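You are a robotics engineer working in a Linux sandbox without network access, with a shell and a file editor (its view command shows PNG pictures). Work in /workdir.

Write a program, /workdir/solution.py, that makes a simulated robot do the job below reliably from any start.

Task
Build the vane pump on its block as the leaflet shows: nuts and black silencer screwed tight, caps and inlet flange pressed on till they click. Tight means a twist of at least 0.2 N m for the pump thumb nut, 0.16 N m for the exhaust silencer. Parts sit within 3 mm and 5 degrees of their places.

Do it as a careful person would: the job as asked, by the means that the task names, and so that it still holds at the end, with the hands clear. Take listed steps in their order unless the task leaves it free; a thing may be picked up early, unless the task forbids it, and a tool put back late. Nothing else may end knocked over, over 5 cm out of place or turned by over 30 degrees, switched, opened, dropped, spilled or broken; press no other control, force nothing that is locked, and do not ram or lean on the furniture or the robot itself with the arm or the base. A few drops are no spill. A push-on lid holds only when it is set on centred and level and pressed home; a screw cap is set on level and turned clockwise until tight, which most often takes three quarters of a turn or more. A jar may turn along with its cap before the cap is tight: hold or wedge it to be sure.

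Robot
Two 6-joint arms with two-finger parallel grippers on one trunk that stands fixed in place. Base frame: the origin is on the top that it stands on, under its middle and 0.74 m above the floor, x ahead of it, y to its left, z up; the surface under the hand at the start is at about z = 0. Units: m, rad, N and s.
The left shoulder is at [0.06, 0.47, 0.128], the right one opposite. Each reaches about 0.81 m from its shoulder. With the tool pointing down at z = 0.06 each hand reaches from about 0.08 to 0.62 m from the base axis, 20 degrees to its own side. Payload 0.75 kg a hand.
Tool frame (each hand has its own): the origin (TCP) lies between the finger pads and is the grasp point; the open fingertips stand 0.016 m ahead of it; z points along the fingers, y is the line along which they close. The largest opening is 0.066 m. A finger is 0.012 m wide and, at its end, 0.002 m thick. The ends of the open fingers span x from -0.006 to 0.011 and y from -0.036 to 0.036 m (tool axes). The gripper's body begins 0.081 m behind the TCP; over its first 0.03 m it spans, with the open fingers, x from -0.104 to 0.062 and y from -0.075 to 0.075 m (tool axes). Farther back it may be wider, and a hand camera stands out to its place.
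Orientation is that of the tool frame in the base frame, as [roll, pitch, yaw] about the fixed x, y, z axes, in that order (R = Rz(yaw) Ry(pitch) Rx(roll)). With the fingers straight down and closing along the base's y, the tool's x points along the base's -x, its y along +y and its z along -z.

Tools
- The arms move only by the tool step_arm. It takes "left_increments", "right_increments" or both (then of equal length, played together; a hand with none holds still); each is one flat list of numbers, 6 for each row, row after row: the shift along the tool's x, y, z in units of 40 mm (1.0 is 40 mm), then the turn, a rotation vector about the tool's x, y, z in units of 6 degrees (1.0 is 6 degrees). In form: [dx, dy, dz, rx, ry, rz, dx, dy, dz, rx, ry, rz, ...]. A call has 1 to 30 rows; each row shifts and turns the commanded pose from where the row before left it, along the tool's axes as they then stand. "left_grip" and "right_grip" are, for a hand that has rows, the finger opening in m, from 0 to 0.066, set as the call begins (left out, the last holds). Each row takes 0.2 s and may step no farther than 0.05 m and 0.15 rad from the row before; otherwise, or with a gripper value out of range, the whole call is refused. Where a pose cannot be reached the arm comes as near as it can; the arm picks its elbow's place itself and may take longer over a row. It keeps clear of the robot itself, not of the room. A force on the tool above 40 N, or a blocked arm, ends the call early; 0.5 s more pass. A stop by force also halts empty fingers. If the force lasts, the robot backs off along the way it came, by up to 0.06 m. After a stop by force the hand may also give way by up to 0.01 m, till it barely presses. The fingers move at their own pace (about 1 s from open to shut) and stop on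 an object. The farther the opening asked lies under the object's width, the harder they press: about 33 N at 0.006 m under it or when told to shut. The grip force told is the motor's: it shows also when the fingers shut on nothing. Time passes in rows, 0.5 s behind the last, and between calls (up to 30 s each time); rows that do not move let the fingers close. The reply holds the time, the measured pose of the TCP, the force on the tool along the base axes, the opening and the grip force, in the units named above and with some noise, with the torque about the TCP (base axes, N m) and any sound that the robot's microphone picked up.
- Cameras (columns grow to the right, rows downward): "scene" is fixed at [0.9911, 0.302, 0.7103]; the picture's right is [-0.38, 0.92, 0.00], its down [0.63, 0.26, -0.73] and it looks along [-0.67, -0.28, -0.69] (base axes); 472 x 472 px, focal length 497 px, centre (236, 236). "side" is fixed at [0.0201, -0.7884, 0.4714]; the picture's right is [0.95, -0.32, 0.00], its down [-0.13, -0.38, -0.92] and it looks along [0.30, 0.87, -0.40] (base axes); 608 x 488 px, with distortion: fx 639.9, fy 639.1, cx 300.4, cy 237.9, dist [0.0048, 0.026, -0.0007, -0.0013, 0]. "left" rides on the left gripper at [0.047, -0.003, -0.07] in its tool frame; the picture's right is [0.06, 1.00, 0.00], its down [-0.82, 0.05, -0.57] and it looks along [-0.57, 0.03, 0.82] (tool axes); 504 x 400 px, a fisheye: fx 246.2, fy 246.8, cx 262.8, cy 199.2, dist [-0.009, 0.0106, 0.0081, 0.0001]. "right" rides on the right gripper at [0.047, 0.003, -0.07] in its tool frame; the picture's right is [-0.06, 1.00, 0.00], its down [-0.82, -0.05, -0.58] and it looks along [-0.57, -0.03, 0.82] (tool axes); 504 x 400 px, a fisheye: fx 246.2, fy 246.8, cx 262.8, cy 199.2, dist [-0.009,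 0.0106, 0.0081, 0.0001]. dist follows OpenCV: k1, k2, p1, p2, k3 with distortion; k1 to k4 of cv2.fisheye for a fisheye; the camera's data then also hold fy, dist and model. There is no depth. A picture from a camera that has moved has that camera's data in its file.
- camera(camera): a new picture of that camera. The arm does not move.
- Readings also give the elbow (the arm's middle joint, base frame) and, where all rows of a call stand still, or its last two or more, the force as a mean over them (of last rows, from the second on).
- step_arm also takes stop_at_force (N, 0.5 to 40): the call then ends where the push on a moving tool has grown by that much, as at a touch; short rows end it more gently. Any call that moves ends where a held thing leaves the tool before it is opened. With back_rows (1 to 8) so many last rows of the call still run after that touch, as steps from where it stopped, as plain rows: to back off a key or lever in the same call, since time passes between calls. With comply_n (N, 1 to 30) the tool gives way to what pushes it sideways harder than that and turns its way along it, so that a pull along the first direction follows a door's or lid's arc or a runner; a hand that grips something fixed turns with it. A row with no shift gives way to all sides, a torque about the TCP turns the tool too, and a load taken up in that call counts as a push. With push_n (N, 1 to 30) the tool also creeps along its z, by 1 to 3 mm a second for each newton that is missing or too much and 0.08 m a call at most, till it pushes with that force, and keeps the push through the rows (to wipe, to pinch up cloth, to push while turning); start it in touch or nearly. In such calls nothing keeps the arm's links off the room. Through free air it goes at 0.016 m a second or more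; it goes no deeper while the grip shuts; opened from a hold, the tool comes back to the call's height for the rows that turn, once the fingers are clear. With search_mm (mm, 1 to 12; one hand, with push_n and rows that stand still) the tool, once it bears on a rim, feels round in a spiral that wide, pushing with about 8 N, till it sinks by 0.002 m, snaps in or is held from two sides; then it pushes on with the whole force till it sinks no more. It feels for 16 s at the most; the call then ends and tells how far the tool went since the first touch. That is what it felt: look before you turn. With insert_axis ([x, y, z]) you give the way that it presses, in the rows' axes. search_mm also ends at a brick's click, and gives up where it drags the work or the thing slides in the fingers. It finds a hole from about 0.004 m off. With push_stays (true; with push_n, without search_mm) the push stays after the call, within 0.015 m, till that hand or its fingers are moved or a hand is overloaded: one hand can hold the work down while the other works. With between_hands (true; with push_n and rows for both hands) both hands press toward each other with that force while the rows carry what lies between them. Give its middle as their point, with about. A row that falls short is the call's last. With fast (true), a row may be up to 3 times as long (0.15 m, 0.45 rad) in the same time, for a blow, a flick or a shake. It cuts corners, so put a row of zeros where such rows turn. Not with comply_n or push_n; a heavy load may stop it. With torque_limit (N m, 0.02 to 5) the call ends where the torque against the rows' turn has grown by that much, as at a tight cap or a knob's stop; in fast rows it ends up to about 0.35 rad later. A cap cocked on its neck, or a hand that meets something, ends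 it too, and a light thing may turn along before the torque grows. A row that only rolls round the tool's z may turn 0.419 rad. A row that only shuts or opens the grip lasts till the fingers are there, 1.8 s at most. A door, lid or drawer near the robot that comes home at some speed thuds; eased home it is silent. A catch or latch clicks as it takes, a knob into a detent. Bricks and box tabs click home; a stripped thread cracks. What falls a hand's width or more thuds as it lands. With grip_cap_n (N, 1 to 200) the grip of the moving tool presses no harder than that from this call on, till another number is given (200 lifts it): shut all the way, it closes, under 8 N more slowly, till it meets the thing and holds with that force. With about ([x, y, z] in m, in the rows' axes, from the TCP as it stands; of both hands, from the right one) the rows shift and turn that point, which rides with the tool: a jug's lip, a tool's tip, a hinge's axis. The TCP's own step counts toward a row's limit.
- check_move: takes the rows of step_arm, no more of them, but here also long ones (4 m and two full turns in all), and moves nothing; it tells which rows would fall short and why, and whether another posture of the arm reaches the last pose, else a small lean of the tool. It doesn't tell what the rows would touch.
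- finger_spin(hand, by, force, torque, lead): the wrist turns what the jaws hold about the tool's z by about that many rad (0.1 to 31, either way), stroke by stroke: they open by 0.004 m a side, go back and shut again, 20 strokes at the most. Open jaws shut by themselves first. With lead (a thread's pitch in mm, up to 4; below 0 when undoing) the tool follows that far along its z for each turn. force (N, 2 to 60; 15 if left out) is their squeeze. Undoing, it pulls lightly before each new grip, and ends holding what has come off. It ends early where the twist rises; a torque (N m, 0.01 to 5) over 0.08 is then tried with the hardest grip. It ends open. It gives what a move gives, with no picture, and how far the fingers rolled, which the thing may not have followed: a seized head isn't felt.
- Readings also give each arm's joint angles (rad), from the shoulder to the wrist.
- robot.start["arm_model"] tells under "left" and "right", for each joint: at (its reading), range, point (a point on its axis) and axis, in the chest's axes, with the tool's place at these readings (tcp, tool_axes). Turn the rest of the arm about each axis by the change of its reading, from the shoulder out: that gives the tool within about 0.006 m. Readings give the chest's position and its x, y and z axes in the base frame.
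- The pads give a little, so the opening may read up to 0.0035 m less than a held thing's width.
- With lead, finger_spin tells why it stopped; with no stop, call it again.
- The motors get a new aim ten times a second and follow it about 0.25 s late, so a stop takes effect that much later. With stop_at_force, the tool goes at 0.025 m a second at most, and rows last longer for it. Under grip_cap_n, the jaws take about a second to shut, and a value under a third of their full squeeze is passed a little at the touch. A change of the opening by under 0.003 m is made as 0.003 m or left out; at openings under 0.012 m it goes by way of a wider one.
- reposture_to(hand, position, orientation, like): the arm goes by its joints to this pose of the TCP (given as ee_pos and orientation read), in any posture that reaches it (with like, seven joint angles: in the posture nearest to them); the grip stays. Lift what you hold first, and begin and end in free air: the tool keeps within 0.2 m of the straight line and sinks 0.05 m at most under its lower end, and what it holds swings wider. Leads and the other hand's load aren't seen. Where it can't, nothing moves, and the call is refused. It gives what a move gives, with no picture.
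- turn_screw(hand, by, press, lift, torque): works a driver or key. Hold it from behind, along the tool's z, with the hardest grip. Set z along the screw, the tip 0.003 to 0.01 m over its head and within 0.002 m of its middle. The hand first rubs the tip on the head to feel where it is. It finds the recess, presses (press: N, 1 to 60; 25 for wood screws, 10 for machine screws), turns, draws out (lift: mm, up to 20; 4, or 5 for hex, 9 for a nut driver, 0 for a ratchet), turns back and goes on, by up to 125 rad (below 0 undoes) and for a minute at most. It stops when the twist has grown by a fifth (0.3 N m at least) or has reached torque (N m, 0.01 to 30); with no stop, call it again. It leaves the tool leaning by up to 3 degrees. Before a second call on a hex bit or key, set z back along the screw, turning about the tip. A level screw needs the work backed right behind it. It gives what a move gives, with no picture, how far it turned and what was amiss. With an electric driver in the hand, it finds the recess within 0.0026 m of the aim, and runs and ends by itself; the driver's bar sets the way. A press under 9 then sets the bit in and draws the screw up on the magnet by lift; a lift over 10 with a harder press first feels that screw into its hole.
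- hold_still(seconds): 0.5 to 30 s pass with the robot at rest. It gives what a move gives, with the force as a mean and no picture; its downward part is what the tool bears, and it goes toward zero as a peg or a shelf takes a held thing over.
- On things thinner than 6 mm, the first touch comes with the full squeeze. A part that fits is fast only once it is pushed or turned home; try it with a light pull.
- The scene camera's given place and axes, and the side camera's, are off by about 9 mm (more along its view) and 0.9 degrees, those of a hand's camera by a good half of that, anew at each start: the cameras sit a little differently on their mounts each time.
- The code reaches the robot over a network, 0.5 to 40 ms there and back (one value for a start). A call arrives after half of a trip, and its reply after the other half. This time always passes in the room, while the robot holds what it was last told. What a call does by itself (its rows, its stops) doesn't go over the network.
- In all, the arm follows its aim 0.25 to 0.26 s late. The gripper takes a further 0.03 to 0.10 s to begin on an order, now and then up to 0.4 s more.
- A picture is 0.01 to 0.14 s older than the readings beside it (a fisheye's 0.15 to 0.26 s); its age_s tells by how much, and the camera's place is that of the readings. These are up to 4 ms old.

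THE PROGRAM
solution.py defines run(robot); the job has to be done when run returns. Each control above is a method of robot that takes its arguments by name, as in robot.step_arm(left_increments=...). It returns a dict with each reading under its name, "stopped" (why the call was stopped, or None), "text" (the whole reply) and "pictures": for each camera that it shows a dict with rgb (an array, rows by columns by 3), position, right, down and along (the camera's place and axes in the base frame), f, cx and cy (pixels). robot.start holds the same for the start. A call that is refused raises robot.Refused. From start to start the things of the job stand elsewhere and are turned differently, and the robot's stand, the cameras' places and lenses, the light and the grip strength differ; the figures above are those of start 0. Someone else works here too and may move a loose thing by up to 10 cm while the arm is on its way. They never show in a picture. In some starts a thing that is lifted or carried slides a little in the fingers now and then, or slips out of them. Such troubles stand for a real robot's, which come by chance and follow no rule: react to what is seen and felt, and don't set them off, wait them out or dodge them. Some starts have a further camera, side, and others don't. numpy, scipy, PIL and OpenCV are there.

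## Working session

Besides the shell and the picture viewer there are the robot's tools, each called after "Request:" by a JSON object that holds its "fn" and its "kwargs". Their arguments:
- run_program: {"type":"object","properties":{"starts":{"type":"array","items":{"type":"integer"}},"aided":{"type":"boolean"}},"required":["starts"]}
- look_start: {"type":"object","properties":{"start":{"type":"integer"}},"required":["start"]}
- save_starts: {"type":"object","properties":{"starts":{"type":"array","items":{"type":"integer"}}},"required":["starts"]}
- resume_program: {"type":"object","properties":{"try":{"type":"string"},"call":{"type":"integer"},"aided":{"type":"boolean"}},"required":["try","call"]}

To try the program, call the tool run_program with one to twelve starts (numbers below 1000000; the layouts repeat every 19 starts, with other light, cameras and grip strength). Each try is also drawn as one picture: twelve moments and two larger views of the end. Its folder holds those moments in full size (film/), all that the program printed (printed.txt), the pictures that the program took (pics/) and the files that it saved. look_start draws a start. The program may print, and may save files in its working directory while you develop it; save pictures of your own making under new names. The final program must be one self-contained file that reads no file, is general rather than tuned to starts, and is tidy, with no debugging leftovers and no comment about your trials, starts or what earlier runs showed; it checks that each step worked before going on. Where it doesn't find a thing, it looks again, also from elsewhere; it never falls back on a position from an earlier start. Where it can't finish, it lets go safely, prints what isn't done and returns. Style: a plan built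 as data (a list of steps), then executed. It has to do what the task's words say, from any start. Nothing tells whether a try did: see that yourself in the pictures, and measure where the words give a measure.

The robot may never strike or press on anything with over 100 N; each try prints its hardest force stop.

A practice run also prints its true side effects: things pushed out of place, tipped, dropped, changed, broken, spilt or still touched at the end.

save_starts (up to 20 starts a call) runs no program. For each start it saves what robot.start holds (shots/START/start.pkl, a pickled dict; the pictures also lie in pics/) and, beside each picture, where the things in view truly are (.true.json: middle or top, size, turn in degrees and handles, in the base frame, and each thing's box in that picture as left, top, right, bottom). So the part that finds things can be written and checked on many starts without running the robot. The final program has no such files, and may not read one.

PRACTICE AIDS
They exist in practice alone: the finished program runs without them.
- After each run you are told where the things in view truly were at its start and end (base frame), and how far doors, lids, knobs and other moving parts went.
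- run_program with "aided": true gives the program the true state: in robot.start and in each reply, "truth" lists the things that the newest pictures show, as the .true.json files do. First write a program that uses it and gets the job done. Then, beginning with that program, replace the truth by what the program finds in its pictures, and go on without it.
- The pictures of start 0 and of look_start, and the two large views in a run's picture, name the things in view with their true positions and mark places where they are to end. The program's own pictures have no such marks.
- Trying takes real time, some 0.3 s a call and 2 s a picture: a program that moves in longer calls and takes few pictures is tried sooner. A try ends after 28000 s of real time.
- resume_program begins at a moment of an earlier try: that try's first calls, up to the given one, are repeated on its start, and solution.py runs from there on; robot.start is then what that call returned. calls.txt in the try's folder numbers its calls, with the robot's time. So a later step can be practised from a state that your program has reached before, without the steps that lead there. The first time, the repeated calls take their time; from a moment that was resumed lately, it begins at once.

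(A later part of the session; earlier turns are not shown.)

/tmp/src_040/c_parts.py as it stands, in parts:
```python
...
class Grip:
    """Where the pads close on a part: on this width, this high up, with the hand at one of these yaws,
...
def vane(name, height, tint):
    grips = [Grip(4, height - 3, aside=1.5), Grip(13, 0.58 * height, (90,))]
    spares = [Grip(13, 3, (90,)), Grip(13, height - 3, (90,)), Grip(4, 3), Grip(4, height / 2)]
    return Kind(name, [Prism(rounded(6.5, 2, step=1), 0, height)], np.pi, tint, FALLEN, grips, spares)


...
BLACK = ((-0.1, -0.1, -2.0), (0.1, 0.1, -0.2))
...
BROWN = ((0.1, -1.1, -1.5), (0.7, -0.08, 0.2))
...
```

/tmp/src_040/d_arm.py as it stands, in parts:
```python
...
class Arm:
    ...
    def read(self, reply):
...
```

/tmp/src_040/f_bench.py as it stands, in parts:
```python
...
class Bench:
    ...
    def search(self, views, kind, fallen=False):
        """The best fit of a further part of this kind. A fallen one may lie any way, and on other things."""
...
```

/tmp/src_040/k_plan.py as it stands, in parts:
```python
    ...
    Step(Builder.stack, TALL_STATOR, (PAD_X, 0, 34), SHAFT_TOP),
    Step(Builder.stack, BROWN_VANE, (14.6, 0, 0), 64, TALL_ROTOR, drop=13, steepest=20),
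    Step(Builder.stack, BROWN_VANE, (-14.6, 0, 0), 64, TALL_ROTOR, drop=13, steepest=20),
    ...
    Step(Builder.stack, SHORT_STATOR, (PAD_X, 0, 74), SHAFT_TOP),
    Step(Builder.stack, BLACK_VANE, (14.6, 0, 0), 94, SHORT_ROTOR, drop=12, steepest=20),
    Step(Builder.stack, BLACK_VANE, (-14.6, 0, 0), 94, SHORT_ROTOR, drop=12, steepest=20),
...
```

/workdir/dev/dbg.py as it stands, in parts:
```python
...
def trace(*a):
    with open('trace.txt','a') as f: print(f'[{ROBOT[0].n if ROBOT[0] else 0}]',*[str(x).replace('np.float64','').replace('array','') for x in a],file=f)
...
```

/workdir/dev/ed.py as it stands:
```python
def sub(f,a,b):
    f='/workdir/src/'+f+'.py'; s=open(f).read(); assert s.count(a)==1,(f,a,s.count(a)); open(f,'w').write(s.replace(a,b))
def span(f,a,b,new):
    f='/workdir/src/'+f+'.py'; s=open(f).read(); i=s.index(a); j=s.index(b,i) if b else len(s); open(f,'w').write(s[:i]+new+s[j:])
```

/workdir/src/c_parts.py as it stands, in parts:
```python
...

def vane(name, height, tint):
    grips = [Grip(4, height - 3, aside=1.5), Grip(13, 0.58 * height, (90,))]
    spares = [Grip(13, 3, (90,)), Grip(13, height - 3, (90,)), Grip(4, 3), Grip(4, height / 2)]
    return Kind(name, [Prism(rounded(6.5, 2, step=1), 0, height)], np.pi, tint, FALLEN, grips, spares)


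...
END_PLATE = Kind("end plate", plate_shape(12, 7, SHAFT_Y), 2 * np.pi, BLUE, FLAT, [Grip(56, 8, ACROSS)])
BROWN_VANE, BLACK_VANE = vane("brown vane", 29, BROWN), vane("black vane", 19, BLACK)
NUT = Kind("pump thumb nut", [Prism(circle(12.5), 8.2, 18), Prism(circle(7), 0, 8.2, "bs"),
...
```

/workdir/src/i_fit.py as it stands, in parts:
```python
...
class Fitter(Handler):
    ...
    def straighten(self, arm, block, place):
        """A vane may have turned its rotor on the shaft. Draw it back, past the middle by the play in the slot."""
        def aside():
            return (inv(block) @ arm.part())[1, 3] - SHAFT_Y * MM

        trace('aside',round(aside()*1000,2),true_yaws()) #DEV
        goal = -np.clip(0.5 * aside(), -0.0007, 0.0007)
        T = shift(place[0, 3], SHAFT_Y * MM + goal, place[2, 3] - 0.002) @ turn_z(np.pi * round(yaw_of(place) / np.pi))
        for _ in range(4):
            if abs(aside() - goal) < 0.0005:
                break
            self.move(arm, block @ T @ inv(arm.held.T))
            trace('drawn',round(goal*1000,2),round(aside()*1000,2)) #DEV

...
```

Request:
{"fn": "resume_program", "kwargs": {"try": "036_start237", "call": 151, "aided": true}}

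```text
start 237: the program ran to its end; ended at 936 s after 410 calls; force stops 0; side effects: vane tall is still touched; picture: runs/041_start237/film.png
truly, at the start (base frame, m): tall rotor middle [0.389, 0.095, 0.015], turned -93.0 degrees; tall stator middle [0.241, 0.212, 0.015], turned 32.0 degrees; dividing plate middle [0.417, 0.247, 0.005], turned 95.0 degrees; short rotor middle [0.223, -0.197, 0.01], turned 82.0 degrees; short stator middle [0.3, -0.416, 0.01], turned -158.0 degrees; end plate middle [0.273, -0.304, 0.006], turned 29.0 degrees; brown vane middle [0.24, 0.004, 0.019], turned -90.0 degrees; brown vane middle [0.24, -0.032, 0.019], turned -90.0 degrees; black vane middle [0.24, -0.068, 0.014], turned -90.0 degrees; black vane middle [0.24, -0.104, 0.014], turned -90.0 degrees; pump thumb nut middle [0.422, -0.183, 0.009], turned 62.0 degrees; pump thumb nut middle [0.556, -0.37, 0.009], turned 178.0 degrees; shaft cap middle [0.166, -0.066, 0.009], turned 111.0 degrees; inlet flange middle [0.465, 0.09, 0.015], turned -138.0 degrees; ballast cap middle [0.083, -0.013, 0.009], turned -153.0 degrees; exhaust silencer middle [0.503, -0.033, 0.016], turned -155.0 degrees
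truly, at the end (base frame, m): tall rotor middle [0.39, -0.044, 0.049], turned -90.0 degrees; tall stator middle [0.39, -0.05, 0.049], turned -90.0 degrees; dividing plate middle [0.39, -0.05, 0.069], turned -90.0 degrees; short rotor middle [0.39, -0.044, 0.084], turned 90.0 degrees; short stator middle [0.391, -0.05, 0.084], turned -90.0 degrees; end plate middle [0.273, -0.304, 0.006], turned 29.0 degrees; brown vane middle [0.24, 0.004, 0.019], turned -90.0 degrees; brown vane middle [0.405, -0.044, 0.089], turned -90.0 degrees; black vane middle [0.24, -0.068, 0.014], turned -90.0 degrees; black vane middle [0.24, -0.104, 0.014], turned -90.0 degrees; pump thumb nut middle [0.422, -0.183, 0.009], turned 62.0 degrees; pump thumb nut middle [0.556, -0.37, 0.009], turned 178.0 degrees; shaft cap middle [0.166, -0.066, 0.009], turned 111.0 degrees; inlet flange middle [0.465, 0.09, 0.015], turned -138.0 degrees; ballast cap middle [0.083, -0.013, 0.009], turned -153.0 degrees; exhaust silencer middle [0.503, -0.033, 0.016], turned -155.0 degrees
checkpoint 301
(9.5, 0.6, 0) [-3, 1, 0, -4, 0, 0, 0, 0, 0, 0] 1.5
(9.5, 0, 0) [1, -1, 0, 0, 5, 0, 0, -1, 0, 2] 1.7
(9.5, 0.6, 3) [3, 0, -1, -3, 0, 0, -1, -3, 0, 0] 1.6
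(5, 0.6, 0) [0, 2, 0, 0, -1, -1, 0, -1, 0, 0] 0.8
(1, 0.6, 0) [2, 0, 0, 0, 0, 0, 1, 0, 0, 0] 0.6
```

```bash
cd /workdir; python3 - <<'E'
import glob,re
import numpy as np
for f in sorted(glob.glob('runs/03[3-6]*/trace.txt')+glob.glob('runs/040*/trace.txt')):
    out=[];prev=''
    for l in open(f):
        m=re.match(r'\[(\d+)\] held ([\d.]+) \S+ ([\d.]+) ([\d.]+) \[([^\]]*)\]',l)
        if m:
            v=np.array(m[5].split(),float); first='refit' in prev or ('settle' in prev and 'refit' in prev2)
            if not first and (np.hypot(v[0],v[2])>2 or abs(v[4])>3) and float(m[3])>0.45: out.append(f"{'V' if float(m[2])<5 else ''}{np.hypot(v[0],v[2]):.1f}/{v[4]:.0f}")
        if 'REPLY' not in l: prev2,prev=prev,l
    if out: print(f[5:17],' '.join(out)[:200])
E
grep -h "isn't between" runs/03[346]*/printed.txt runs/040*/printed.txt | sort | uniq -c
```

```text
034_start209 V3.5/-2
034_start210 2.9/0 2.2/5
034_start211 5.4/2
034_start212 2.8/0
034_start213 4.6/1 2.4/0 1.6/7
034_start215 V3.9/7
035_start209 3.9/7 4.2/0 5.9/1
036_start230 5.2/-3 3.7/-1 4.1/1 4.5/0 3.1/-0
036_start236 5.5/3 2.3/0 3.1/-0
036_start237 V0.8/5 3.8/-0 V0.7/7 6.3/2 3.2/-0
036_start238 6.2/3 V2.0/0 3.4/0 2.8/0
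036_start239 2.3/1 V4.3/-0 V3.7/-0 V2.5/-0
040_start239 V0.6/-4 2.6/-4 3.5/0 3.0/6 2.8/-5
040_start240 2.1/-0
040_start241 3.4/-2
040_start242 V4.4/-0 3.9/-0 0.7/-5
040_start243 2.4/1 V1.2/-4 0.5/3 0.7/6 3.7/-6 4.3/-1
040_start244 4.4/-2 V1.1/11 4.9/1 V0.7/3 V2.1/-0 3.6/0
040_start245 4.1/0
040_start246 V0.5/3 V0.5/4 3.1/-1 2.8/7
      4 press the inlet flange: the inlet flange isn't between the fingers
      3 screw the pump thumb nut: the pump thumb nut isn't between the fingers
      1 stack the brown vane: the brown vane isn't between the fingers
      1 stack the short rotor: the short rotor isn't between the fingers
      1 stack the tall stator: the tall stator isn't between the fingers
```

```bash
cd /workdir; cat > /tmp/e4.py <<'E'
exec(open('/workdir/dev/ed.py').read())
sub('c_parts','''def vane(name, height, tint):
    grips = [Grip(4, height - 3, aside=1.5)''','''def vane(name, height, held_at, tint):
    grips = [Grip(4, held_at, aside=1.5)''')
sub('c_parts','vane("brown vane", 29, BROWN), vane("black vane", 19, BLACK)','vane("brown vane", 29, 26.5, BROWN), vane("black vane", 19, 17.5, BLACK)')
s=open('/workdir/src/k_plan.py').read().replace('drop=13,','drop=11.5,').replace('drop=12,','drop=10.5,'); open('/workdir/src/k_plan.py','w').write(s)
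sub('i_fit','place[2, 3] - 0.002) @ turn_z','place[2, 3] - 0.003) @ turn_z')
E
python3 /tmp/e4.py; dev/mk.sh; cp -r src /tmp/src_042
```

```text
2134 lines
```

Request:
{"fn": "run_program", "kwargs": {"starts": [247,248,250,251,252,253], "aided": true}}

```text
start 247: the program ran to its end; ended at 2307 s after 1165 calls; force stops 0; side effects: none; picture: runs/042_start247/film.png
truly, at the start (base frame, m): tall rotor middle [0.231, 0.293, 0.015], turned -158.0 degrees; tall stator middle [0.141, 0.097, 0.015], turned -82.0 degrees; dividing plate middle [0.441, 0.218, 0.005], turned 93.0 degrees; short rotor middle [0.236, -0.108, 0.01], turned -94.0 degrees; short stator middle [0.48, -0.156, 0.01], turned -164.0 degrees; end plate middle [0.288, -0.252, 0.006], turned 28.0 degrees; brown vane middle [0.24, 0.104, 0.019], turned -90.0 degrees; brown vane middle [0.24, 0.068, 0.019], turned -90.0 degrees; black vane middle [0.24, 0.032, 0.014], turned -90.0 degrees; black vane middle [0.24, -0.004, 0.014], turned -90.0 degrees; pump thumb nut middle [0.388, -0.211, 0.009], turned -166.0 degrees; pump thumb nut middle [0.321, -0.16, 0.009], turned -79.0 degrees; shaft cap middle [0.41, -0.283, 0.009], turned -96.0 degrees; inlet flange middle [0.264, 0.212, 0.015], turned 2.0 degrees; ballast cap middle [0.643, 0.255, 0.009], turned 42.0 degrees; exhaust silencer middle [0.521, -0.073, 0.016], turned 153.0 degrees
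truly, at the end (base frame, m): tall rotor middle [0.39, 0.056, 0.049], turned -90.0 degrees; tall stator middle [0.39, 0.05, 0.049], turned -90.0 degrees; dividing plate middle [0.39, 0.05, 0.069], turned -90.0 degrees; short rotor middle [0.39, 0.056, 0.084], turned -89.0 degrees; short stator middle [0.39, 0.05, 0.084], turned -90.0 degrees; end plate middle [0.39, 0.05, 0.1], turned -90.0 degrees; brown vane middle [0.376, 0.056, 0.049], turned 90.0 degrees; brown vane middle [0.404, 0.056, 0.049], turned -89.0 degrees; black vane middle [0.404, 0.056, 0.084], turned -90.0 degrees; black vane middle [0.376, 0.056, 0.084], turned 90.0 degrees; pump thumb nut middle [0.39, 0.092, 0.115], turned -16.0 degrees; pump thumb nut middle [0.39, 0.008, 0.115], turned -154.0 degrees; shaft cap middle [0.39, 0.056, 0.117], turned -81.0 degrees; inlet flange middle [0.318, 0.101, 0.047], turned 17.0 degrees; ballast cap middle [0.318, 0.05, 0.041], turned 88.0 degrees; exhaust silencer middle [0.318, -0.001, 0.052], turned -4.0 degrees
The pump is built.

start 248: the program ran to its end; ended at 2209 s after 1179 calls; force stops 0; side effects: none; picture: runs/042_start248/film.png
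truly, at the start (base frame, m): tall rotor middle [0.338, 0.205, 0.015], turned -25.0 degrees; tall stator middle [0.153, 0.325, 0.015], turned 48.0 degrees; dividing plate middle [0.389, 0.31, 0.005], turned 138.0 degrees; short rotor middle [0.184, -0.291, 0.01], turned -118.0 degrees; short stator middle [0.418, -0.181, 0.01], turned -123.0 degrees; end plate middle [0.255, -0.117, 0.006], turned 79.0 degrees; brown vane middle [0.19, 0.104, 0.019], turned -90.0 degrees; brown vane middle [0.19, 0.068, 0.019], turned -90.0 degrees; black vane middle [0.19, 0.032, 0.014], turned -90.0 degrees; black vane middle [0.19, -0.004, 0.014], turned -90.0 degrees; pump thumb nut middle [0.264, 0.191, 0.009], turned -91.0 degrees; pump thumb nut middle [0.272, -0.227, 0.009], turned -166.0 degrees; shaft cap middle [0.085, -0.063, 0.009], turned 145.0 degrees; inlet flange middle [0.457, 0.112, 0.015], turned -90.0 degrees; ballast cap middle [0.322, 0.47, 0.009], turned 139.0 degrees; exhaust silencer middle [0.457, -0.077, 0.016], turned -127.0 degrees
truly, at the end (base frame, m): tall rotor middle [0.34, 0.056, 0.049], turned 90.0 degrees; tall stator middle [0.341, 0.05, 0.049], turned -90.0 degrees; dividing plate middle [0.34, 0.049, 0.069], turned -90.0 degrees; short rotor middle [0.34, 0.056, 0.084], turned -90.0 degrees; short stator middle [0.339, 0.05, 0.084], turned -90.0 degrees; end plate middle [0.34, 0.05, 0.1], turned -90.0 degrees; brown vane middle [0.326, 0.056, 0.049], turned 90.0 degrees; brown vane middle [0.354, 0.056, 0.049], turned -90.0 degrees; black vane middle [0.354, 0.056, 0.084], turned -87.0 degrees; black vane middle [0.326, 0.056, 0.084], turned 89.0 degrees; pump thumb nut middle [0.34, 0.008, 0.115], turned 52.0 degrees; pump thumb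 nut middle [0.34, 0.092, 0.115], turned -70.0 degrees; shaft cap middle [0.34, 0.056, 0.117], turned 131.0 degrees; inlet flange middle [0.268, 0.101, 0.047], turned -60.0 degrees; ballast cap middle [0.268, 0.05, 0.042], turned -71.0 degrees; exhaust silencer middle [0.268, -0.001, 0.052], turned 20.0 degrees
The pump is built.

start 250: the program ran to its end; ended at 2381 s after 1237 calls; force stops 0; side effects: none; picture: runs/042_start250/film.png
truly, at the start (base frame, m): tall rotor middle [0.387, -0.05, 0.015], turned 57.0 degrees; tall stator middle [0.188, 0.248, 0.015], turned 98.0 degrees; dividing plate middle [0.316, 0.224, 0.005], turned -87.0 degrees; short rotor middle [0.29, -0.113, 0.01], turned -161.0 degrees; short stator middle [0.128, -0.29, 0.01], turned -147.0 degrees; end plate middle [0.158, -0.164, 0.006], turned 17.0 degrees; brown vane middle [0.14, 0.104, 0.019], turned -90.0 degrees; brown vane middle [0.14, 0.068, 0.019], turned -90.0 degrees; black vane middle [0.14, 0.032, 0.014], turned -90.0 degrees; black vane middle [0.14, -0.004, 0.014], turned -90.0 degrees; pump thumb nut middle [0.307, -0.312, 0.009], turned 92.0 degrees; pump thumb nut middle [0.381, 0.143, 0.009], turned -89.0 degrees; shaft cap middle [0.331, -0.165, 0.009], turned -169.0 degrees; inlet flange middle [0.5, 0.322, 0.015], turned 78.0 degrees; ballast cap middle [0.357, 0.349, 0.009], turned -145.0 degrees; exhaust silencer middle [0.391, 0.067, 0.016], turned 178.0 degrees
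truly, at the end (base frame, m): tall rotor middle [0.29, 0.056, 0.049], turned 90.0 degrees; tall stator middle [0.29, 0.049, 0.049], turned -90.0 degrees; dividing plate middle [0.29, 0.051, 0.069], turned -90.0 degrees; short rotor middle [0.29, 0.056, 0.084], turned -88.0 degrees; short stator middle [0.29, 0.049, 0.084], turned -90.0 degrees; end plate middle [0.29, 0.051, 0.1], turned -90.0 degrees; brown vane middle [0.275, 0.055, 0.049], turned 90.0 degrees; brown vane middle [0.304, 0.056, 0.049], turned -90.0 degrees; black vane middle [0.304, 0.056, 0.084], turned -89.0 degrees; black vane middle [0.276, 0.055, 0.084], turned 93.0 degrees; pump thumb nut middle [0.29, 0.092, 0.115], turned -51.0 degrees; pump thumb nut middle [0.29, 0.008, 0.115], turned -16.0 degrees; shaft cap middle [0.29, 0.056, 0.117], turned -125.0 degrees; inlet flange middle [0.218, 0.101, 0.047], turned -21.0 degrees; ballast cap middle [0.218, 0.05, 0.041], turned 35.0 degrees; exhaust silencer middle [0.218, -0.001, 0.052], turned -42.0 degrees
stack the end plate: the end plate isn't between the fingers
The pump is built.

start 251: the program ran to its end; ended at 2219 s after 1164 calls; force stops 0; side effects: none; picture: runs/042_start251/film.png
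truly, at the start (base frame, m): tall rotor middle [0.341, 0.439, 0.015], turned 65.0 degrees; tall stator middle [0.059, 0.146, 0.015], turned 145.0 degrees; dividing plate middle [0.501, 0.431, 0.005], turned -137.0 degrees; short rotor middle [0.114, -0.02, 0.01], turned -89.0 degrees; short stator middle [0.307, -0.176, 0.01], turned -72.0 degrees; end plate middle [0.506, -0.215, 0.006], turned -65.0 degrees; brown vane middle [0.19, 0.154, 0.019], turned -90.0 degrees; brown vane middle [0.19, 0.118, 0.019], turned -90.0 degrees; black vane middle [0.19, 0.082, 0.014], turned -90.0 degrees; black vane middle [0.19, 0.046, 0.014], turned -90.0 degrees; pump thumb nut middle [0.448, 0.258, 0.009], turned 104.0 degrees; pump thumb nut middle [0.288, -0.064, 0.009], turned 72.0 degrees; shaft cap middle [0.395, -0.214, 0.009], turned -124.0 degrees; inlet flange middle [0.33, 0.284, 0.015], turned -82.0 degrees; ballast cap middle [0.116, 0.236, 0.009], turned 150.0 degrees; exhaust silencer middle [0.262, 0.264, 0.016], turned 44.0 degrees
truly, at the end (base frame, m): tall rotor middle [0.34, 0.106, 0.049], turned 91.0 degrees; tall stator middle [0.339, 0.1, 0.049], turned -90.0 degrees; dividing plate middle [0.34, 0.1, 0.069], turned -90.0 degrees; short rotor middle [0.34, 0.106, 0.084], turned -88.0 degrees; short stator middle [0.34, 0.1, 0.084], turned -90.0 degrees; end plate middle [0.34, 0.1, 0.1], turned -90.0 degrees; brown vane middle [0.325, 0.106, 0.049], turned 91.0 degrees; brown vane middle [0.354, 0.106, 0.049], turned -90.0 degrees; black vane middle [0.354, 0.106, 0.084], turned -89.0 degrees; black vane middle [0.326, 0.105, 0.084], turned 92.0 degrees; pump thumb nut middle [0.34, 0.142, 0.115], turned -134.0 degrees; pump thumb nut middle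 [0.34, 0.058, 0.115], turned 179.0 degrees; shaft cap middle [0.34, 0.106, 0.117], turned -106.0 degrees; inlet flange middle [0.268, 0.151, 0.047], turned -95.0 degrees; ballast cap middle [0.268, 0.1, 0.041], turned -134.0 degrees; exhaust silencer middle [0.268, 0.049, 0.052], turned 70.0 degrees
stack the dividing plate: the dividing plate isn't between the fingers
The pump is built.

start 252: the program ran to its end; ended at 2185 s after 1159 calls; force stops 0; side effects: none; picture: runs/042_start252/film.png
truly, at the start (base frame, m): tall rotor middle [0.061, 0.122, 0.015], turned 58.0 degrees; tall stator middle [0.082, 0.266, 0.015], turned 26.0 degrees; dividing plate middle [0.383, 0.378, 0.005], turned -37.0 degrees; short rotor middle [0.392, 0.028, 0.01], turned -84.0 degrees; short stator middle [0.159, -0.24, 0.01], turned 39.0 degrees; end plate middle [0.413, -0.385, 0.006], turned -33.0 degrees; brown vane middle [0.14, 0.054, 0.019], turned -90.0 degrees; brown vane middle [0.14, 0.018, 0.019], turned -90.0 degrees; black vane middle [0.14, -0.018, 0.014], turned -90.0 degrees; black vane middle [0.14, -0.054, 0.014], turned -90.0 degrees; pump thumb nut middle [0.275, 0.138, 0.009], turned 71.0 degrees; pump thumb nut middle [0.566, -0.164, 0.009], turned -97.0 degrees; shaft cap middle [0.141, -0.107, 0.009], turned 24.0 degrees; inlet flange middle [0.168, 0.13, 0.015], turned 170.0 degrees; ballast cap middle [0.316, -0.148, 0.009], turned 23.0 degrees; exhaust silencer middle [0.411, -0.167, 0.016], turned 81.0 degrees
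truly, at the end (base frame, m): tall rotor middle [0.29, 0.006, 0.049], turned 90.0 degrees; tall stator middle [0.29, -0.001, 0.049], turned -90.0 degrees; dividing plate middle [0.29, 0.0, 0.069], turned -90.0 degrees; short rotor middle [0.29, 0.006, 0.084], turned -90.0 degrees; short stator middle [0.291, 0.0, 0.084], turned -90.0 degrees; end plate middle [0.29, -0.001, 0.1], turned -90.0 degrees; brown vane middle [0.275, 0.006, 0.049], turned 90.0 degrees; brown vane middle [0.305, 0.006, 0.049], turned -89.0 degrees; black vane middle [0.305, 0.006, 0.084], turned -88.0 degrees; black vane middle [0.276, 0.005, 0.084], turned 90.0 degrees; pump thumb nut middle [0.29, -0.042, 0.115], turned 157.0 degrees; pump thumb nut middle [0.29, 0.042, 0.115], turned 155.0 degrees; shaft cap middle [0.29, 0.006, 0.117], turned 39.0 degrees; inlet flange middle [0.218, 0.051, 0.047], turned -159.0 degrees; ballast cap middle [0.218, 0.0, 0.041], turned 112.0 degrees; exhaust silencer middle [0.218, -0.051, 0.052], turned 16.0 degrees
The pump is built.

start 253: the program ran to its end; ended at 2182 s after 1191 calls; force stops 0; side effects: none; picture: runs/042_start253/film.png
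truly, at the start (base frame, m): tall rotor middle [0.505, 0.303, 0.015], turned -35.0 degrees; tall stator middle [0.163, 0.299, 0.015], turned 162.0 degrees; dividing plate middle [0.329, 0.271, 0.005], turned -113.0 degrees; short rotor middle [0.298, -0.132, 0.01], turned 119.0 degrees; short stator middle [0.113, 0.038, 0.01], turned 106.0 degrees; end plate middle [0.123, -0.175, 0.006], turned 51.0 degrees; brown vane middle [0.19, 0.104, 0.019], turned -90.0 degrees; brown vane middle [0.19, 0.068, 0.019], turned -90.0 degrees; black vane middle [0.19, 0.032, 0.014], turned -90.0 degrees; black vane middle [0.19, -0.004, 0.014], turned -90.0 degrees; pump thumb nut middle [0.37, -0.121, 0.009], turned 90.0 degrees; pump thumb nut middle [0.282, -0.241, 0.009], turned -122.0 degrees; shaft cap middle [0.441, -0.245, 0.009], turned -29.0 degrees; inlet flange middle [0.472, 0.167, 0.015], turned -124.0 degrees; ballast cap middle [0.228, 0.099, 0.009], turned 38.0 degrees; exhaust silencer middle [0.334, 0.424, 0.016], turned -99.0 degrees
truly, at the end (base frame, m): tall rotor middle [0.34, 0.056, 0.049], turned 90.0 degrees; tall stator middle [0.341, 0.05, 0.049], turned -90.0 degrees; dividing plate middle [0.34, 0.05, 0.069], turned -90.0 degrees; short rotor middle [0.34, 0.056, 0.084], turned 89.0 degrees; short stator middle [0.34, 0.049, 0.084], turned -90.0 degrees; end plate middle [0.34, 0.05, 0.1], turned -90.0 degrees; brown vane middle [0.326, 0.056, 0.049], turned 90.0 degrees; brown vane middle [0.354, 0.055, 0.049], turned -91.0 degrees; black vane middle [0.355, 0.055, 0.084], turned -90.0 degrees; black vane middle [0.326, 0.056, 0.084], turned 87.0 degrees; pump thumb nut middle [0.34, 0.008, 0.115], turned -161.0 degrees; pump thumb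 nut middle [0.34, 0.092, 0.115], turned -48.0 degrees; shaft cap middle [0.34, 0.056, 0.117], turned 16.0 degrees; inlet flange middle [0.268, 0.101, 0.047], turned -123.0 degrees; ballast cap middle [0.268, 0.05, 0.041], turned 8.0 degrees; exhaust silencer middle [0.268, -0.001, 0.052], turned 17.0 degrees
The pump is built.
```

```bash
cd /workdir; for d in runs/042* runs/040_start24[0-3]; do python3 - $d <<'E'
import sys,re
out=[]
for l in open(sys.argv[1]+'/trace.txt'):
    if '] tighten' in l: out.append([l.split('tighten ')[1].strip()[:22]])
    m=re.search(r'turned (\S+) ',l)
    if m: out[-1].append(float(m[1]))
    m=re.search(r'\] height \S+ \S+ \[([^\]]*)\]',l)
    if m: out[-1].append('h%.1f'%float(m[1].split()[2]))
for o in out:
    t=[x for x in o[1:] if isinstance(x,float)]; h=[x for x in o[1:] if isinstance(x,str)]
    free=t[:-4]
    print(sys.argv[1][-3:],o[0].split()[0][0],len(t),'free %.2f..%.2f'%(min(free),max(free)),'last',[round(x,2) for x in t[-4:]],h[0],h[-1])
E
done; cat runs/04[02]*/replies.txt | grep -o "heard: .*" | sort | uniq -c
```

```text
247 l 27 free 0.02..0.23 last [0.16, 0.23, 0.38, 0.38] h5.8 h0.7
247 l 24 free -0.00..0.09 last [0.04, 0.21, 0.31, 0.53] h6.1 h1.4
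247 l 13 free -0.03..0.04 last [0.04, 0.15, 0.4, 0.45] h4.4 h1.5
248 l 23 free 0.02..0.09 last [0.04, 0.06, 0.28, 0.32] h5.8 h1.3
248 l 27 free -0.01..0.34 last [0.15, 0.16, 0.23, 0.35] h6.1 h1.1
248 r 15 free 0.02..0.14 last [0.06, 0.08, 0.45, 0.4] h5.1 h1.4
250 l 24 free 0.02..0.09 last [0.04, 0.27, 0.24, 0.37] h5.5 h1.4
250 l 29 free 0.01..0.30 last [0.25, 0.12, 0.26, 0.3] h6.5 h1.0
250 l 13 free 0.02..0.09 last [0.1, 0.04, 0.36, 0.41] h5.0 h1.2
251 l 25 free 0.02..0.10 last [0.24, 0.45, 0.14, 0.41] h5.7 h0.7
251 l 27 free -0.00..0.15 last [0.38, 0.13, 0.06, 0.33] h6.1 h1.0
251 l 15 free 0.01..0.09 last [0.08, 0.05, 0.5, 0.31] h4.7 h0.9
252 r 29 free 0.01..0.32 last [0.23, 0.12, 0.23, 0.28] h6.4 h0.6
252 l 29 free 0.01..0.37 last [0.19, 0.11, 0.24, 0.39] h5.5 h0.9
252 l 13 free 0.01..0.08 last [0.11, 0.12, 0.47, 0.43] h4.4 h-0.4
253 l 25 free 0.03..0.10 last [0.05, 0.13, 0.36, 0.4] h6.0 h0.6
253 l 26 free -0.00..0.10 last [0.47, 0.23, 0.02, 0.45] h6.4 h1.0
253 r 15 free 0.04..0.13 last [0.07, 0.04, 0.35, 0.36] h5.1 h1.4
241 r 25 free 0.02..0.09 last [0.02, 0.49, 0.18, 0.35] h5.9 h0.5
241 l 27 free 0.00..0.22 last [0.21, 0.23, 0.34, 0.51] h5.8 h1.0
241 r 14 free 0.03..0.14 last [0.01, 0.09, 0.33, 0.4] h4.6 h0.9
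242 r 23 free -0.01..0.11 last [0.05, 0.04, 0.31, 0.37] h6.0 h1.2
242 l 24 free 0.01..0.09 last [0.06, 0.24, 0.38, 0.35] h6.3 h1.8
242 l 13 free 0.02..0.09 last [0.06, 0.05, 0.29, 0.26] h5.0 h1.6
243 r 25 free 0.01..0.10 last [0.25, 0.33, 0.25, 0.34] h6.0 h0.6
243 r 24 free 0.01..0.10 last [0.03, 0.16, 0.36, 0.34] h6.0 h1.4
243 r 14 free 0.01..0.07 last [0.06, 0.01, 0.38, 0.38] h4.8 h0.8
      1 heard: pop
     40 heard: snap
      3 heard: snap | stops so far: 1, the hardest at 40 N
      1 heard: thud | stopped in row 11 (right hand): the held thing left the tool; the commanded pose is now the measured oneTraceback (most recent call last):
  File "<stdin>", line 6, in <module>
IndexError: list index out of range
```

```bash
cd /workdir; ls; wc -l src/*.py; grep -n "def screw\|def tighten\|firm\|torque" src/*.py | head -60
```

```text
dev
pics
runs
shots
solution.py
src
start0
v
   105 src/a_geom.py
   324 src/b_vision.py
   155 src/c_parts.py
   294 src/d_arm.py
    66 src/e_find.py
   161 src/f_bench.py
   206 src/g_route.py
   225 src/h_work.py
   336 src/i_fit.py
   155 src/j_fasten.py
    51 src/k_plan.py
  2078 total
src/d_arm.py:45:    def screws(self, q):
src/d_arm.py:93:        self.torque = T[:3, 2] @ reply[self.side + "_torque"]
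src/h_work.py:193:    def confirm(self, part):
src/h_work.py:198:        trace('confirm',part.kind.name,len(views),round(fit.score,2),round(fit.support),Thing(part.kind,fit.T).middle()*1000,fit.T[2,:3],[note('confirm',self.bench.screened(v,part.kind,fit.T,part),[(part.kind.shape,fit.T)]) for v in views]) #DEV
src/h_work.py:223:                if self.confirm(Thing(kind, fit.T)):
src/j_fasten.py:45:        """Grip the part and turn it from the first angle to the last. Gives the torque it resists with."""
src/j_fasten.py:50:        torque, grip = 0, step.kind.grips[0]
src/j_fasten.py:53:            torque = -arm.torque if arm.gap > grip.width - 0.004 else 0
src/j_fasten.py:54:            trace('turned',round(-arm.torque,3),arm.force,arm.gap,(arm.tool()-swung(tool,axis,last))[:3,3]*1000) #DEV
src/j_fasten.py:57:        return torque
src/j_fasten.py:59:    def tighten(self, step, part):
src/j_fasten.py:60:        """Turn the part, stroke by stroke, till it is down and has twice resisted with the step's torque."""
src/j_fasten.py:70:        heights, firm = [], 0
src/j_fasten.py:71:        while firm < 2 and (len(heights) < 4 or heights[-1] < heights[-4] - 0.0005):
src/j_fasten.py:82:                if firm < 2:
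src/j_fasten.py:84:                    firm += self.stroke(arm, step, tool, end[:3, 3], first, stop) > step.torque + 0.07
src/j_fasten.py:87:        return firm == 2
src/j_fasten.py:89:    def screw(self, step):
src/k_plan.py:8:    at most. A screwed part is tight at `torque`, and is turned with the grip force `squeeze`."""
src/k_plan.py:10:    def __init__(self, action, kind, place, entry, host=None, drop=0, steepest=40, torque=None, squeeze=200):
src/k_plan.py:13:        self.torque, self.squeeze = torque, squeeze
src/k_plan.py:30:    Step(Builder.screw, NUT, (PAD_X, -STUD_Y, 106.3), STUD_TOP, drop=7, steepest=10, torque=0.2),
src/k_plan.py:31:    Step(Builder.screw, NUT, (PAD_X, STUD_Y, 106.3), STUD_TOP, drop=7, steepest=10, torque=0.2),
src/k_plan.py:32:    Step(Builder.screw, SILENCER, (PORT_X, -PORT_Y, 31.7), 37, drop=5.3, steepest=10, torque=0.16, squeeze=24),
```

```bash
cd /workdir; cat src/j_fasten.py src/k_plan.py
```

```text
class Builder(Fitter):
    """Screws and presses parts on, and carries out the steps of the plan."""
    NOTCH = 7.5 * DEG

    def arc(self, arm, kind, tool, axis, but=None):
        """The ends of the turn about the axis, a quarter at most, that the hand has room and reach for."""
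        def possible(notches):
            T = swung(tool, axis, notches * self.NOTCH)
            return (strain(arm, T) < 2 and arm.joints(T)[2] > min(arm.joints(tool)[2] - 0.1, 0.8)
                    and self.router.room(T, kind.grips[0].openings[0], but) > 0.003)

        free = set(filter(possible, range(-20, 21)))
        spans = [(first, len(list(takewhile(free.__contains__, range(first - 1, first - 13, -1))))) for first in free]
        first, span = max(spans, key=lambda pair: pair[1] - 0.2 * abs(pair[0] - pair[1] / 2), default=(0, 0))
        return first * self.NOTCH, (first - span) * self.NOTCH

    def swing(self, arm, tool, axis, to, **options):
        """Turn the hand about the axis to this angle, the faster the less the wrist has to go round."""
        turn = np.clip(0.0045 / (0.0033 + HAND * np.sin(slant(tool))), 0.07, 0.25)
        now = yaw_of(arm.tool() @ inv(tool))
        angles = np.linspace(now, to, int(abs(to - now) / (0.9 * turn)) + 2)[1:]
        arm.follow([arm.joints(swung(tool, axis, angle)) for angle in angles], turn=turn, **options)

    def start_thread(self, step):
        """Set the part on its thread and turn it till it stays down under a light pull."""
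        leg, place = self.fetch(step)
        arm = leg.arm
        end = self.bench.block.T @ place
        first, last = self.arc(arm, step.kind, end @ inv(arm.held.T), end[:3, 3])
        trace('arc',first/DEG,last/DEG) #DEV
        for nudge in NUDGES[:8]:
            aim = shift(*nudge) @ place
            end = self.insert(arm, step, swung(aim, aim[:3, 3], first)) @ aim
            self.swing(arm, raised(end, -0.005) @ inv(arm.held.T), end[:3, 3], last, relax=False)
            arm.follow(arm.line(raised(arm.tool(), 0.008), 0.003), relax=False)
            height = (inv(self.sight(arm)) @ arm.part())[2, 3]
            trace('pulled',round((height-step.entry)*1000,1),arm.force) #DEV
            if height < step.entry + 0.0025:
                return self.release(leg, step)
        raise Trouble(f"the {step.kind.name} doesn't catch on its thread")

    def stroke(self, arm, step, tool, axis, first, last):
        """Grip the part and turn it from the first angle to the last. Gives the torque it resists with."""
        self.swing(arm, tool, axis, first)
        self.settle(arm, swung(tool, axis, first), 0.002, 2)
        arm.grip(0, grip_cap_n=step.squeeze)
        trace('shut',arm.gap,arm.squeeze,(arm.tool()-swung(tool,axis,first))[:3,3]*1000) #DEV
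        torque, grip = 0, step.kind.grips[0]
        if arm.gap > grip.width - 0.004:
            self.swing(arm, raised(tool, -0.003), axis, last, relax=False)
            torque = -arm.torque if arm.gap > grip.width - 0.004 else 0
            trace('turned',round(-arm.torque,3),arm.force,arm.gap,(arm.tool()-swung(tool,axis,last))[:3,3]*1000) #DEV
            arm.relax()
        arm.grip(grip.openings[0], grip_cap_n=200)
        return torque

    def tighten(self, step, part):
        """Turn the part, stroke by stroke, till it is down and has twice resisted with the step's torque."""
        place = self.place(step)
        seat = self.bench.block.T @ place
        options = [(arm, grasp, *self.arc(arm, step.kind, grasp.tool, seat[:3, 3], part))
                   for (arm, _), grasp in self.router.options(part, seat, step.kind.grips, step.steepest).items()]
        if not options:
            raise Trouble(f"no hand can turn the {step.kind.name}")
        arm, grasp, first, last = min(options, key=lambda way: way[1].cost + 1 / (0.01 + way[2] - way[3]))
        trace('tighten',arm.side,round(slant(grasp.tool)/DEG),first/DEG,last/DEG) #DEV
        self.travel(arm, in_reach(arm, raised(swung(grasp.tool, seat[:3, 3], first), 0.035)), grasp.grip.openings[0])
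        heights, firm = [], 0
        while firm < 2 and (len(heights) < 4 or heights[-1] < heights[-4] - 0.0005):
            view, block = self.block_view(arm, part)
            fit = self.locate(view, Thing(step.kind, at_height(seat, part.T[2, 3])), 0.0006)
            trace('height',round(fit.score,2),round(fit.share,2),twist(inv(seat)@fit.T)*SC,note('height',fit.seen,[(fit.shape,fit.T)])) #DEV
            part.T = fit.T if fit.score > 0.4 else part.T
            heights.append(part.T[2, 3] - seat[2, 3])
            end = raised(block @ place, heights[-1])
            tool = end @ inv(seat) @ grasp.tool
            if len(heights) == 1:
                self.move(arm, swung(tool, end[:3, 3], first), 0.006)
            for short in range(4):
                if firm < 2:
                    stop = last + short * self.NOTCH * (heights[-1] < 0.002) * (first - last > 0.7)
                    firm += self.stroke(arm, step, tool, end[:3, 3], first, stop) > step.torque + 0.07
        self.withdraw(arm)
        part.T = (self.inspect(arm, step) or part).T
        return firm == 2

    def screw(self, step):
        """Start the part on its thread, run it down and tighten it."""
        if not self.on_place(step, step.drop + 0.003):
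            self.start_thread(step)
        part = self.on_place(step, step.drop + 0.003)
        if not part or not self.tighten(step, part):
            raise Trouble(f"the {step.kind.name} doesn't get tight")
        self.accept(step)

    def press(self, step):
        """Set the part on, and push on its top with the fingertips, a little harder each time, till it clicks."""
        leg, place = self.fetch(step)
        arm, arm.sounds = leg.arm, ""
        end = self.insert(arm, step, place) @ raised(place, -step.drop)
        tool = end @ inv(arm.held.T)
        self.let_go(arm, leg.give.gap)
        arm.grip(leg.give.grip.width - 0.011)
        tool = tips_on(apply(end, (0, 0, step.kind.height)), tool)
        self.settle(arm, raised(tool, step.drop + 0.004), 0.001, 2)
        for depth in np.arange(0, 0.021, 0.004):
            if arm.clicked() or not arm.follow(arm.line(raised(tool, -depth), 0.003), relax=False):
                break
            trace('pressed',depth,arm.sounds,arm.force,(arm.tool()-tool)[:3,3]*1000) #DEV
        arm.relax()
        self.withdraw(arm)
        arm.grip(FULL_GAP)
        self.look_after(arm, step)
        if not arm.clicked():
            raise Trouble(f"the {step.kind.name} didn't click")
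        self.accept(step, step.drop + 0.003)

    def recover(self, step):
        """After trouble: have both hands empty and in free air, and know where the part is."""
        self.router.barred = [bar for bar in self.router.barred if bar[-1] < np.inf]
        for arm in self.arms:
            if arm.held and arm.grips():
                self.shelve(arm)
            elif arm.held:
                lost, near, arm.held = arm.held, arm.part()[:3, 3], None
                arm.grip(lost.grip.openings[1])
                self.rise(arm)
                seat = self.bench.block.T @ self.place(step)
                if lost.kind is step.kind and norm((near - seat[:3, 3])[:2]) < 0.03:
                    self.look_after(arm, step)
                else:
                    self.seek(lost.kind, near)
            self.rise(arm)

    def carry_out(self, step, attempts=6):
        for attempt in range(attempts):
            try:
                if attempt:
                    self.recover(step)
                return step.action(self, step)
            except (Trouble, self.robot.Refused) as trouble:
                print(f"{step}: {trouble}")
                trace('TROUBLE',trouble) #DEV
        raise Trouble(f"{step} failed {attempts} times")

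    def finish(self):
        """Leave nothing in the hands, and take them clear of the work."""
        for arm in self.arms:
            with suppress(Trouble, self.robot.Refused):
                if arm.held and arm.grips():
                    self.shelve(arm)
            with suppress(Trouble, self.robot.Refused):
                self.park(arm)


# ---------------------------------------------------------------- the plan (mm, degrees, N, N m)

class Step:
    """Build a part in by an action. Its foot ends at `place` in the frame of the `host`, and first meets
    something at the height `entry`. The hand lowers it to `drop` above its place, at a slant of `steepest`
    at most. A screwed part is tight at `torque`, and is turned with the grip force `squeeze`."""

    def __init__(self, action, kind, place, entry, host=None, drop=0, steepest=40, torque=None, squeeze=200):
        self.action, self.kind, self.host, self.steepest = action, kind, host, steepest
        self.place, self.entry, self.drop = shift(*np.multiply(place, MM)), entry * MM, drop * MM
        self.torque, self.squeeze = torque, squeeze

    def __str__(self):
        return f"{self.action.__name__} the {self.kind.name}"


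PLAN = [
    Step(Builder.stack, TALL_ROTOR, (PAD_X, SHAFT_Y, 34), SHAFT_TOP),
    Step(Builder.stack, TALL_STATOR, (PAD_X, 0, 34), SHAFT_TOP),
    Step(Builder.stack, BROWN_VANE, (14.6, 0, 0), 64, TALL_ROTOR, drop=11.5, steepest=20),
    Step(Builder.stack, BROWN_VANE, (-14.6, 0, 0), 64, TALL_ROTOR, drop=11.5, steepest=20),
    Step(Builder.stack, DIVIDING_PLATE, (PAD_X, 0, 64), SHAFT_TOP),
    Step(Builder.stack, SHORT_ROTOR, (PAD_X, SHAFT_Y, 74), SHAFT_TOP),
    Step(Builder.stack, SHORT_STATOR, (PAD_X, 0, 74), SHAFT_TOP),
    Step(Builder.stack, BLACK_VANE, (14.6, 0, 0), 94, SHORT_ROTOR, drop=10.5, steepest=20),
    Step(Builder.stack, BLACK_VANE, (-14.6, 0, 0), 94, SHORT_ROTOR, drop=10.5, steepest=20),
    Step(Builder.stack, END_PLATE, (PAD_X, 0, 94), SHAFT_TOP),
    Step(Builder.screw, NUT, (PAD_X, -STUD_Y, 106.3), STUD_TOP, drop=7, steepest=10, torque=0.2),
    Step(Builder.screw, NUT, (PAD_X, STUD_Y, 106.3), STUD_TOP, drop=7, steepest=10, torque=0.2),
    Step(Builder.screw, SILENCER, (PORT_X, -PORT_Y, 31.7), 37, drop=5.3, steepest=10, torque=0.16, squeeze=24),
    Step(Builder.press, SHAFT_CAP, (PAD_X, SHAFT_Y, 109), SHAFT_TOP, drop=5, steepest=20),
    Step(Builder.press, BALLAST_CAP, (PORT_X, 0, 31.7), 42.8, drop=5, steepest=20),
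    Step(Builder.press, FLANGE, (PORT_X, PORT_Y, 31.7), 42.8, drop=5, steepest=20),
]


def run(robot):
    robot=ROBOT[0]=Counting(robot) #DEV
    builder, left = Builder(robot), list(PLAN)
    try:
        builder.survey()
        while left:
            checkpoint(builder,robot); trace('=====',len(PLAN)-len(left),left[0],robot.t) #DEV
            builder.carry_out(left[0])
            del left[0]
    except (Trouble, robot.Refused) as trouble:
        print(f"Stopped: {trouble}")
    builder.finish()
    print("Not done: " + "; ".join(map(str, left)) if left else "The pump is built.")
```

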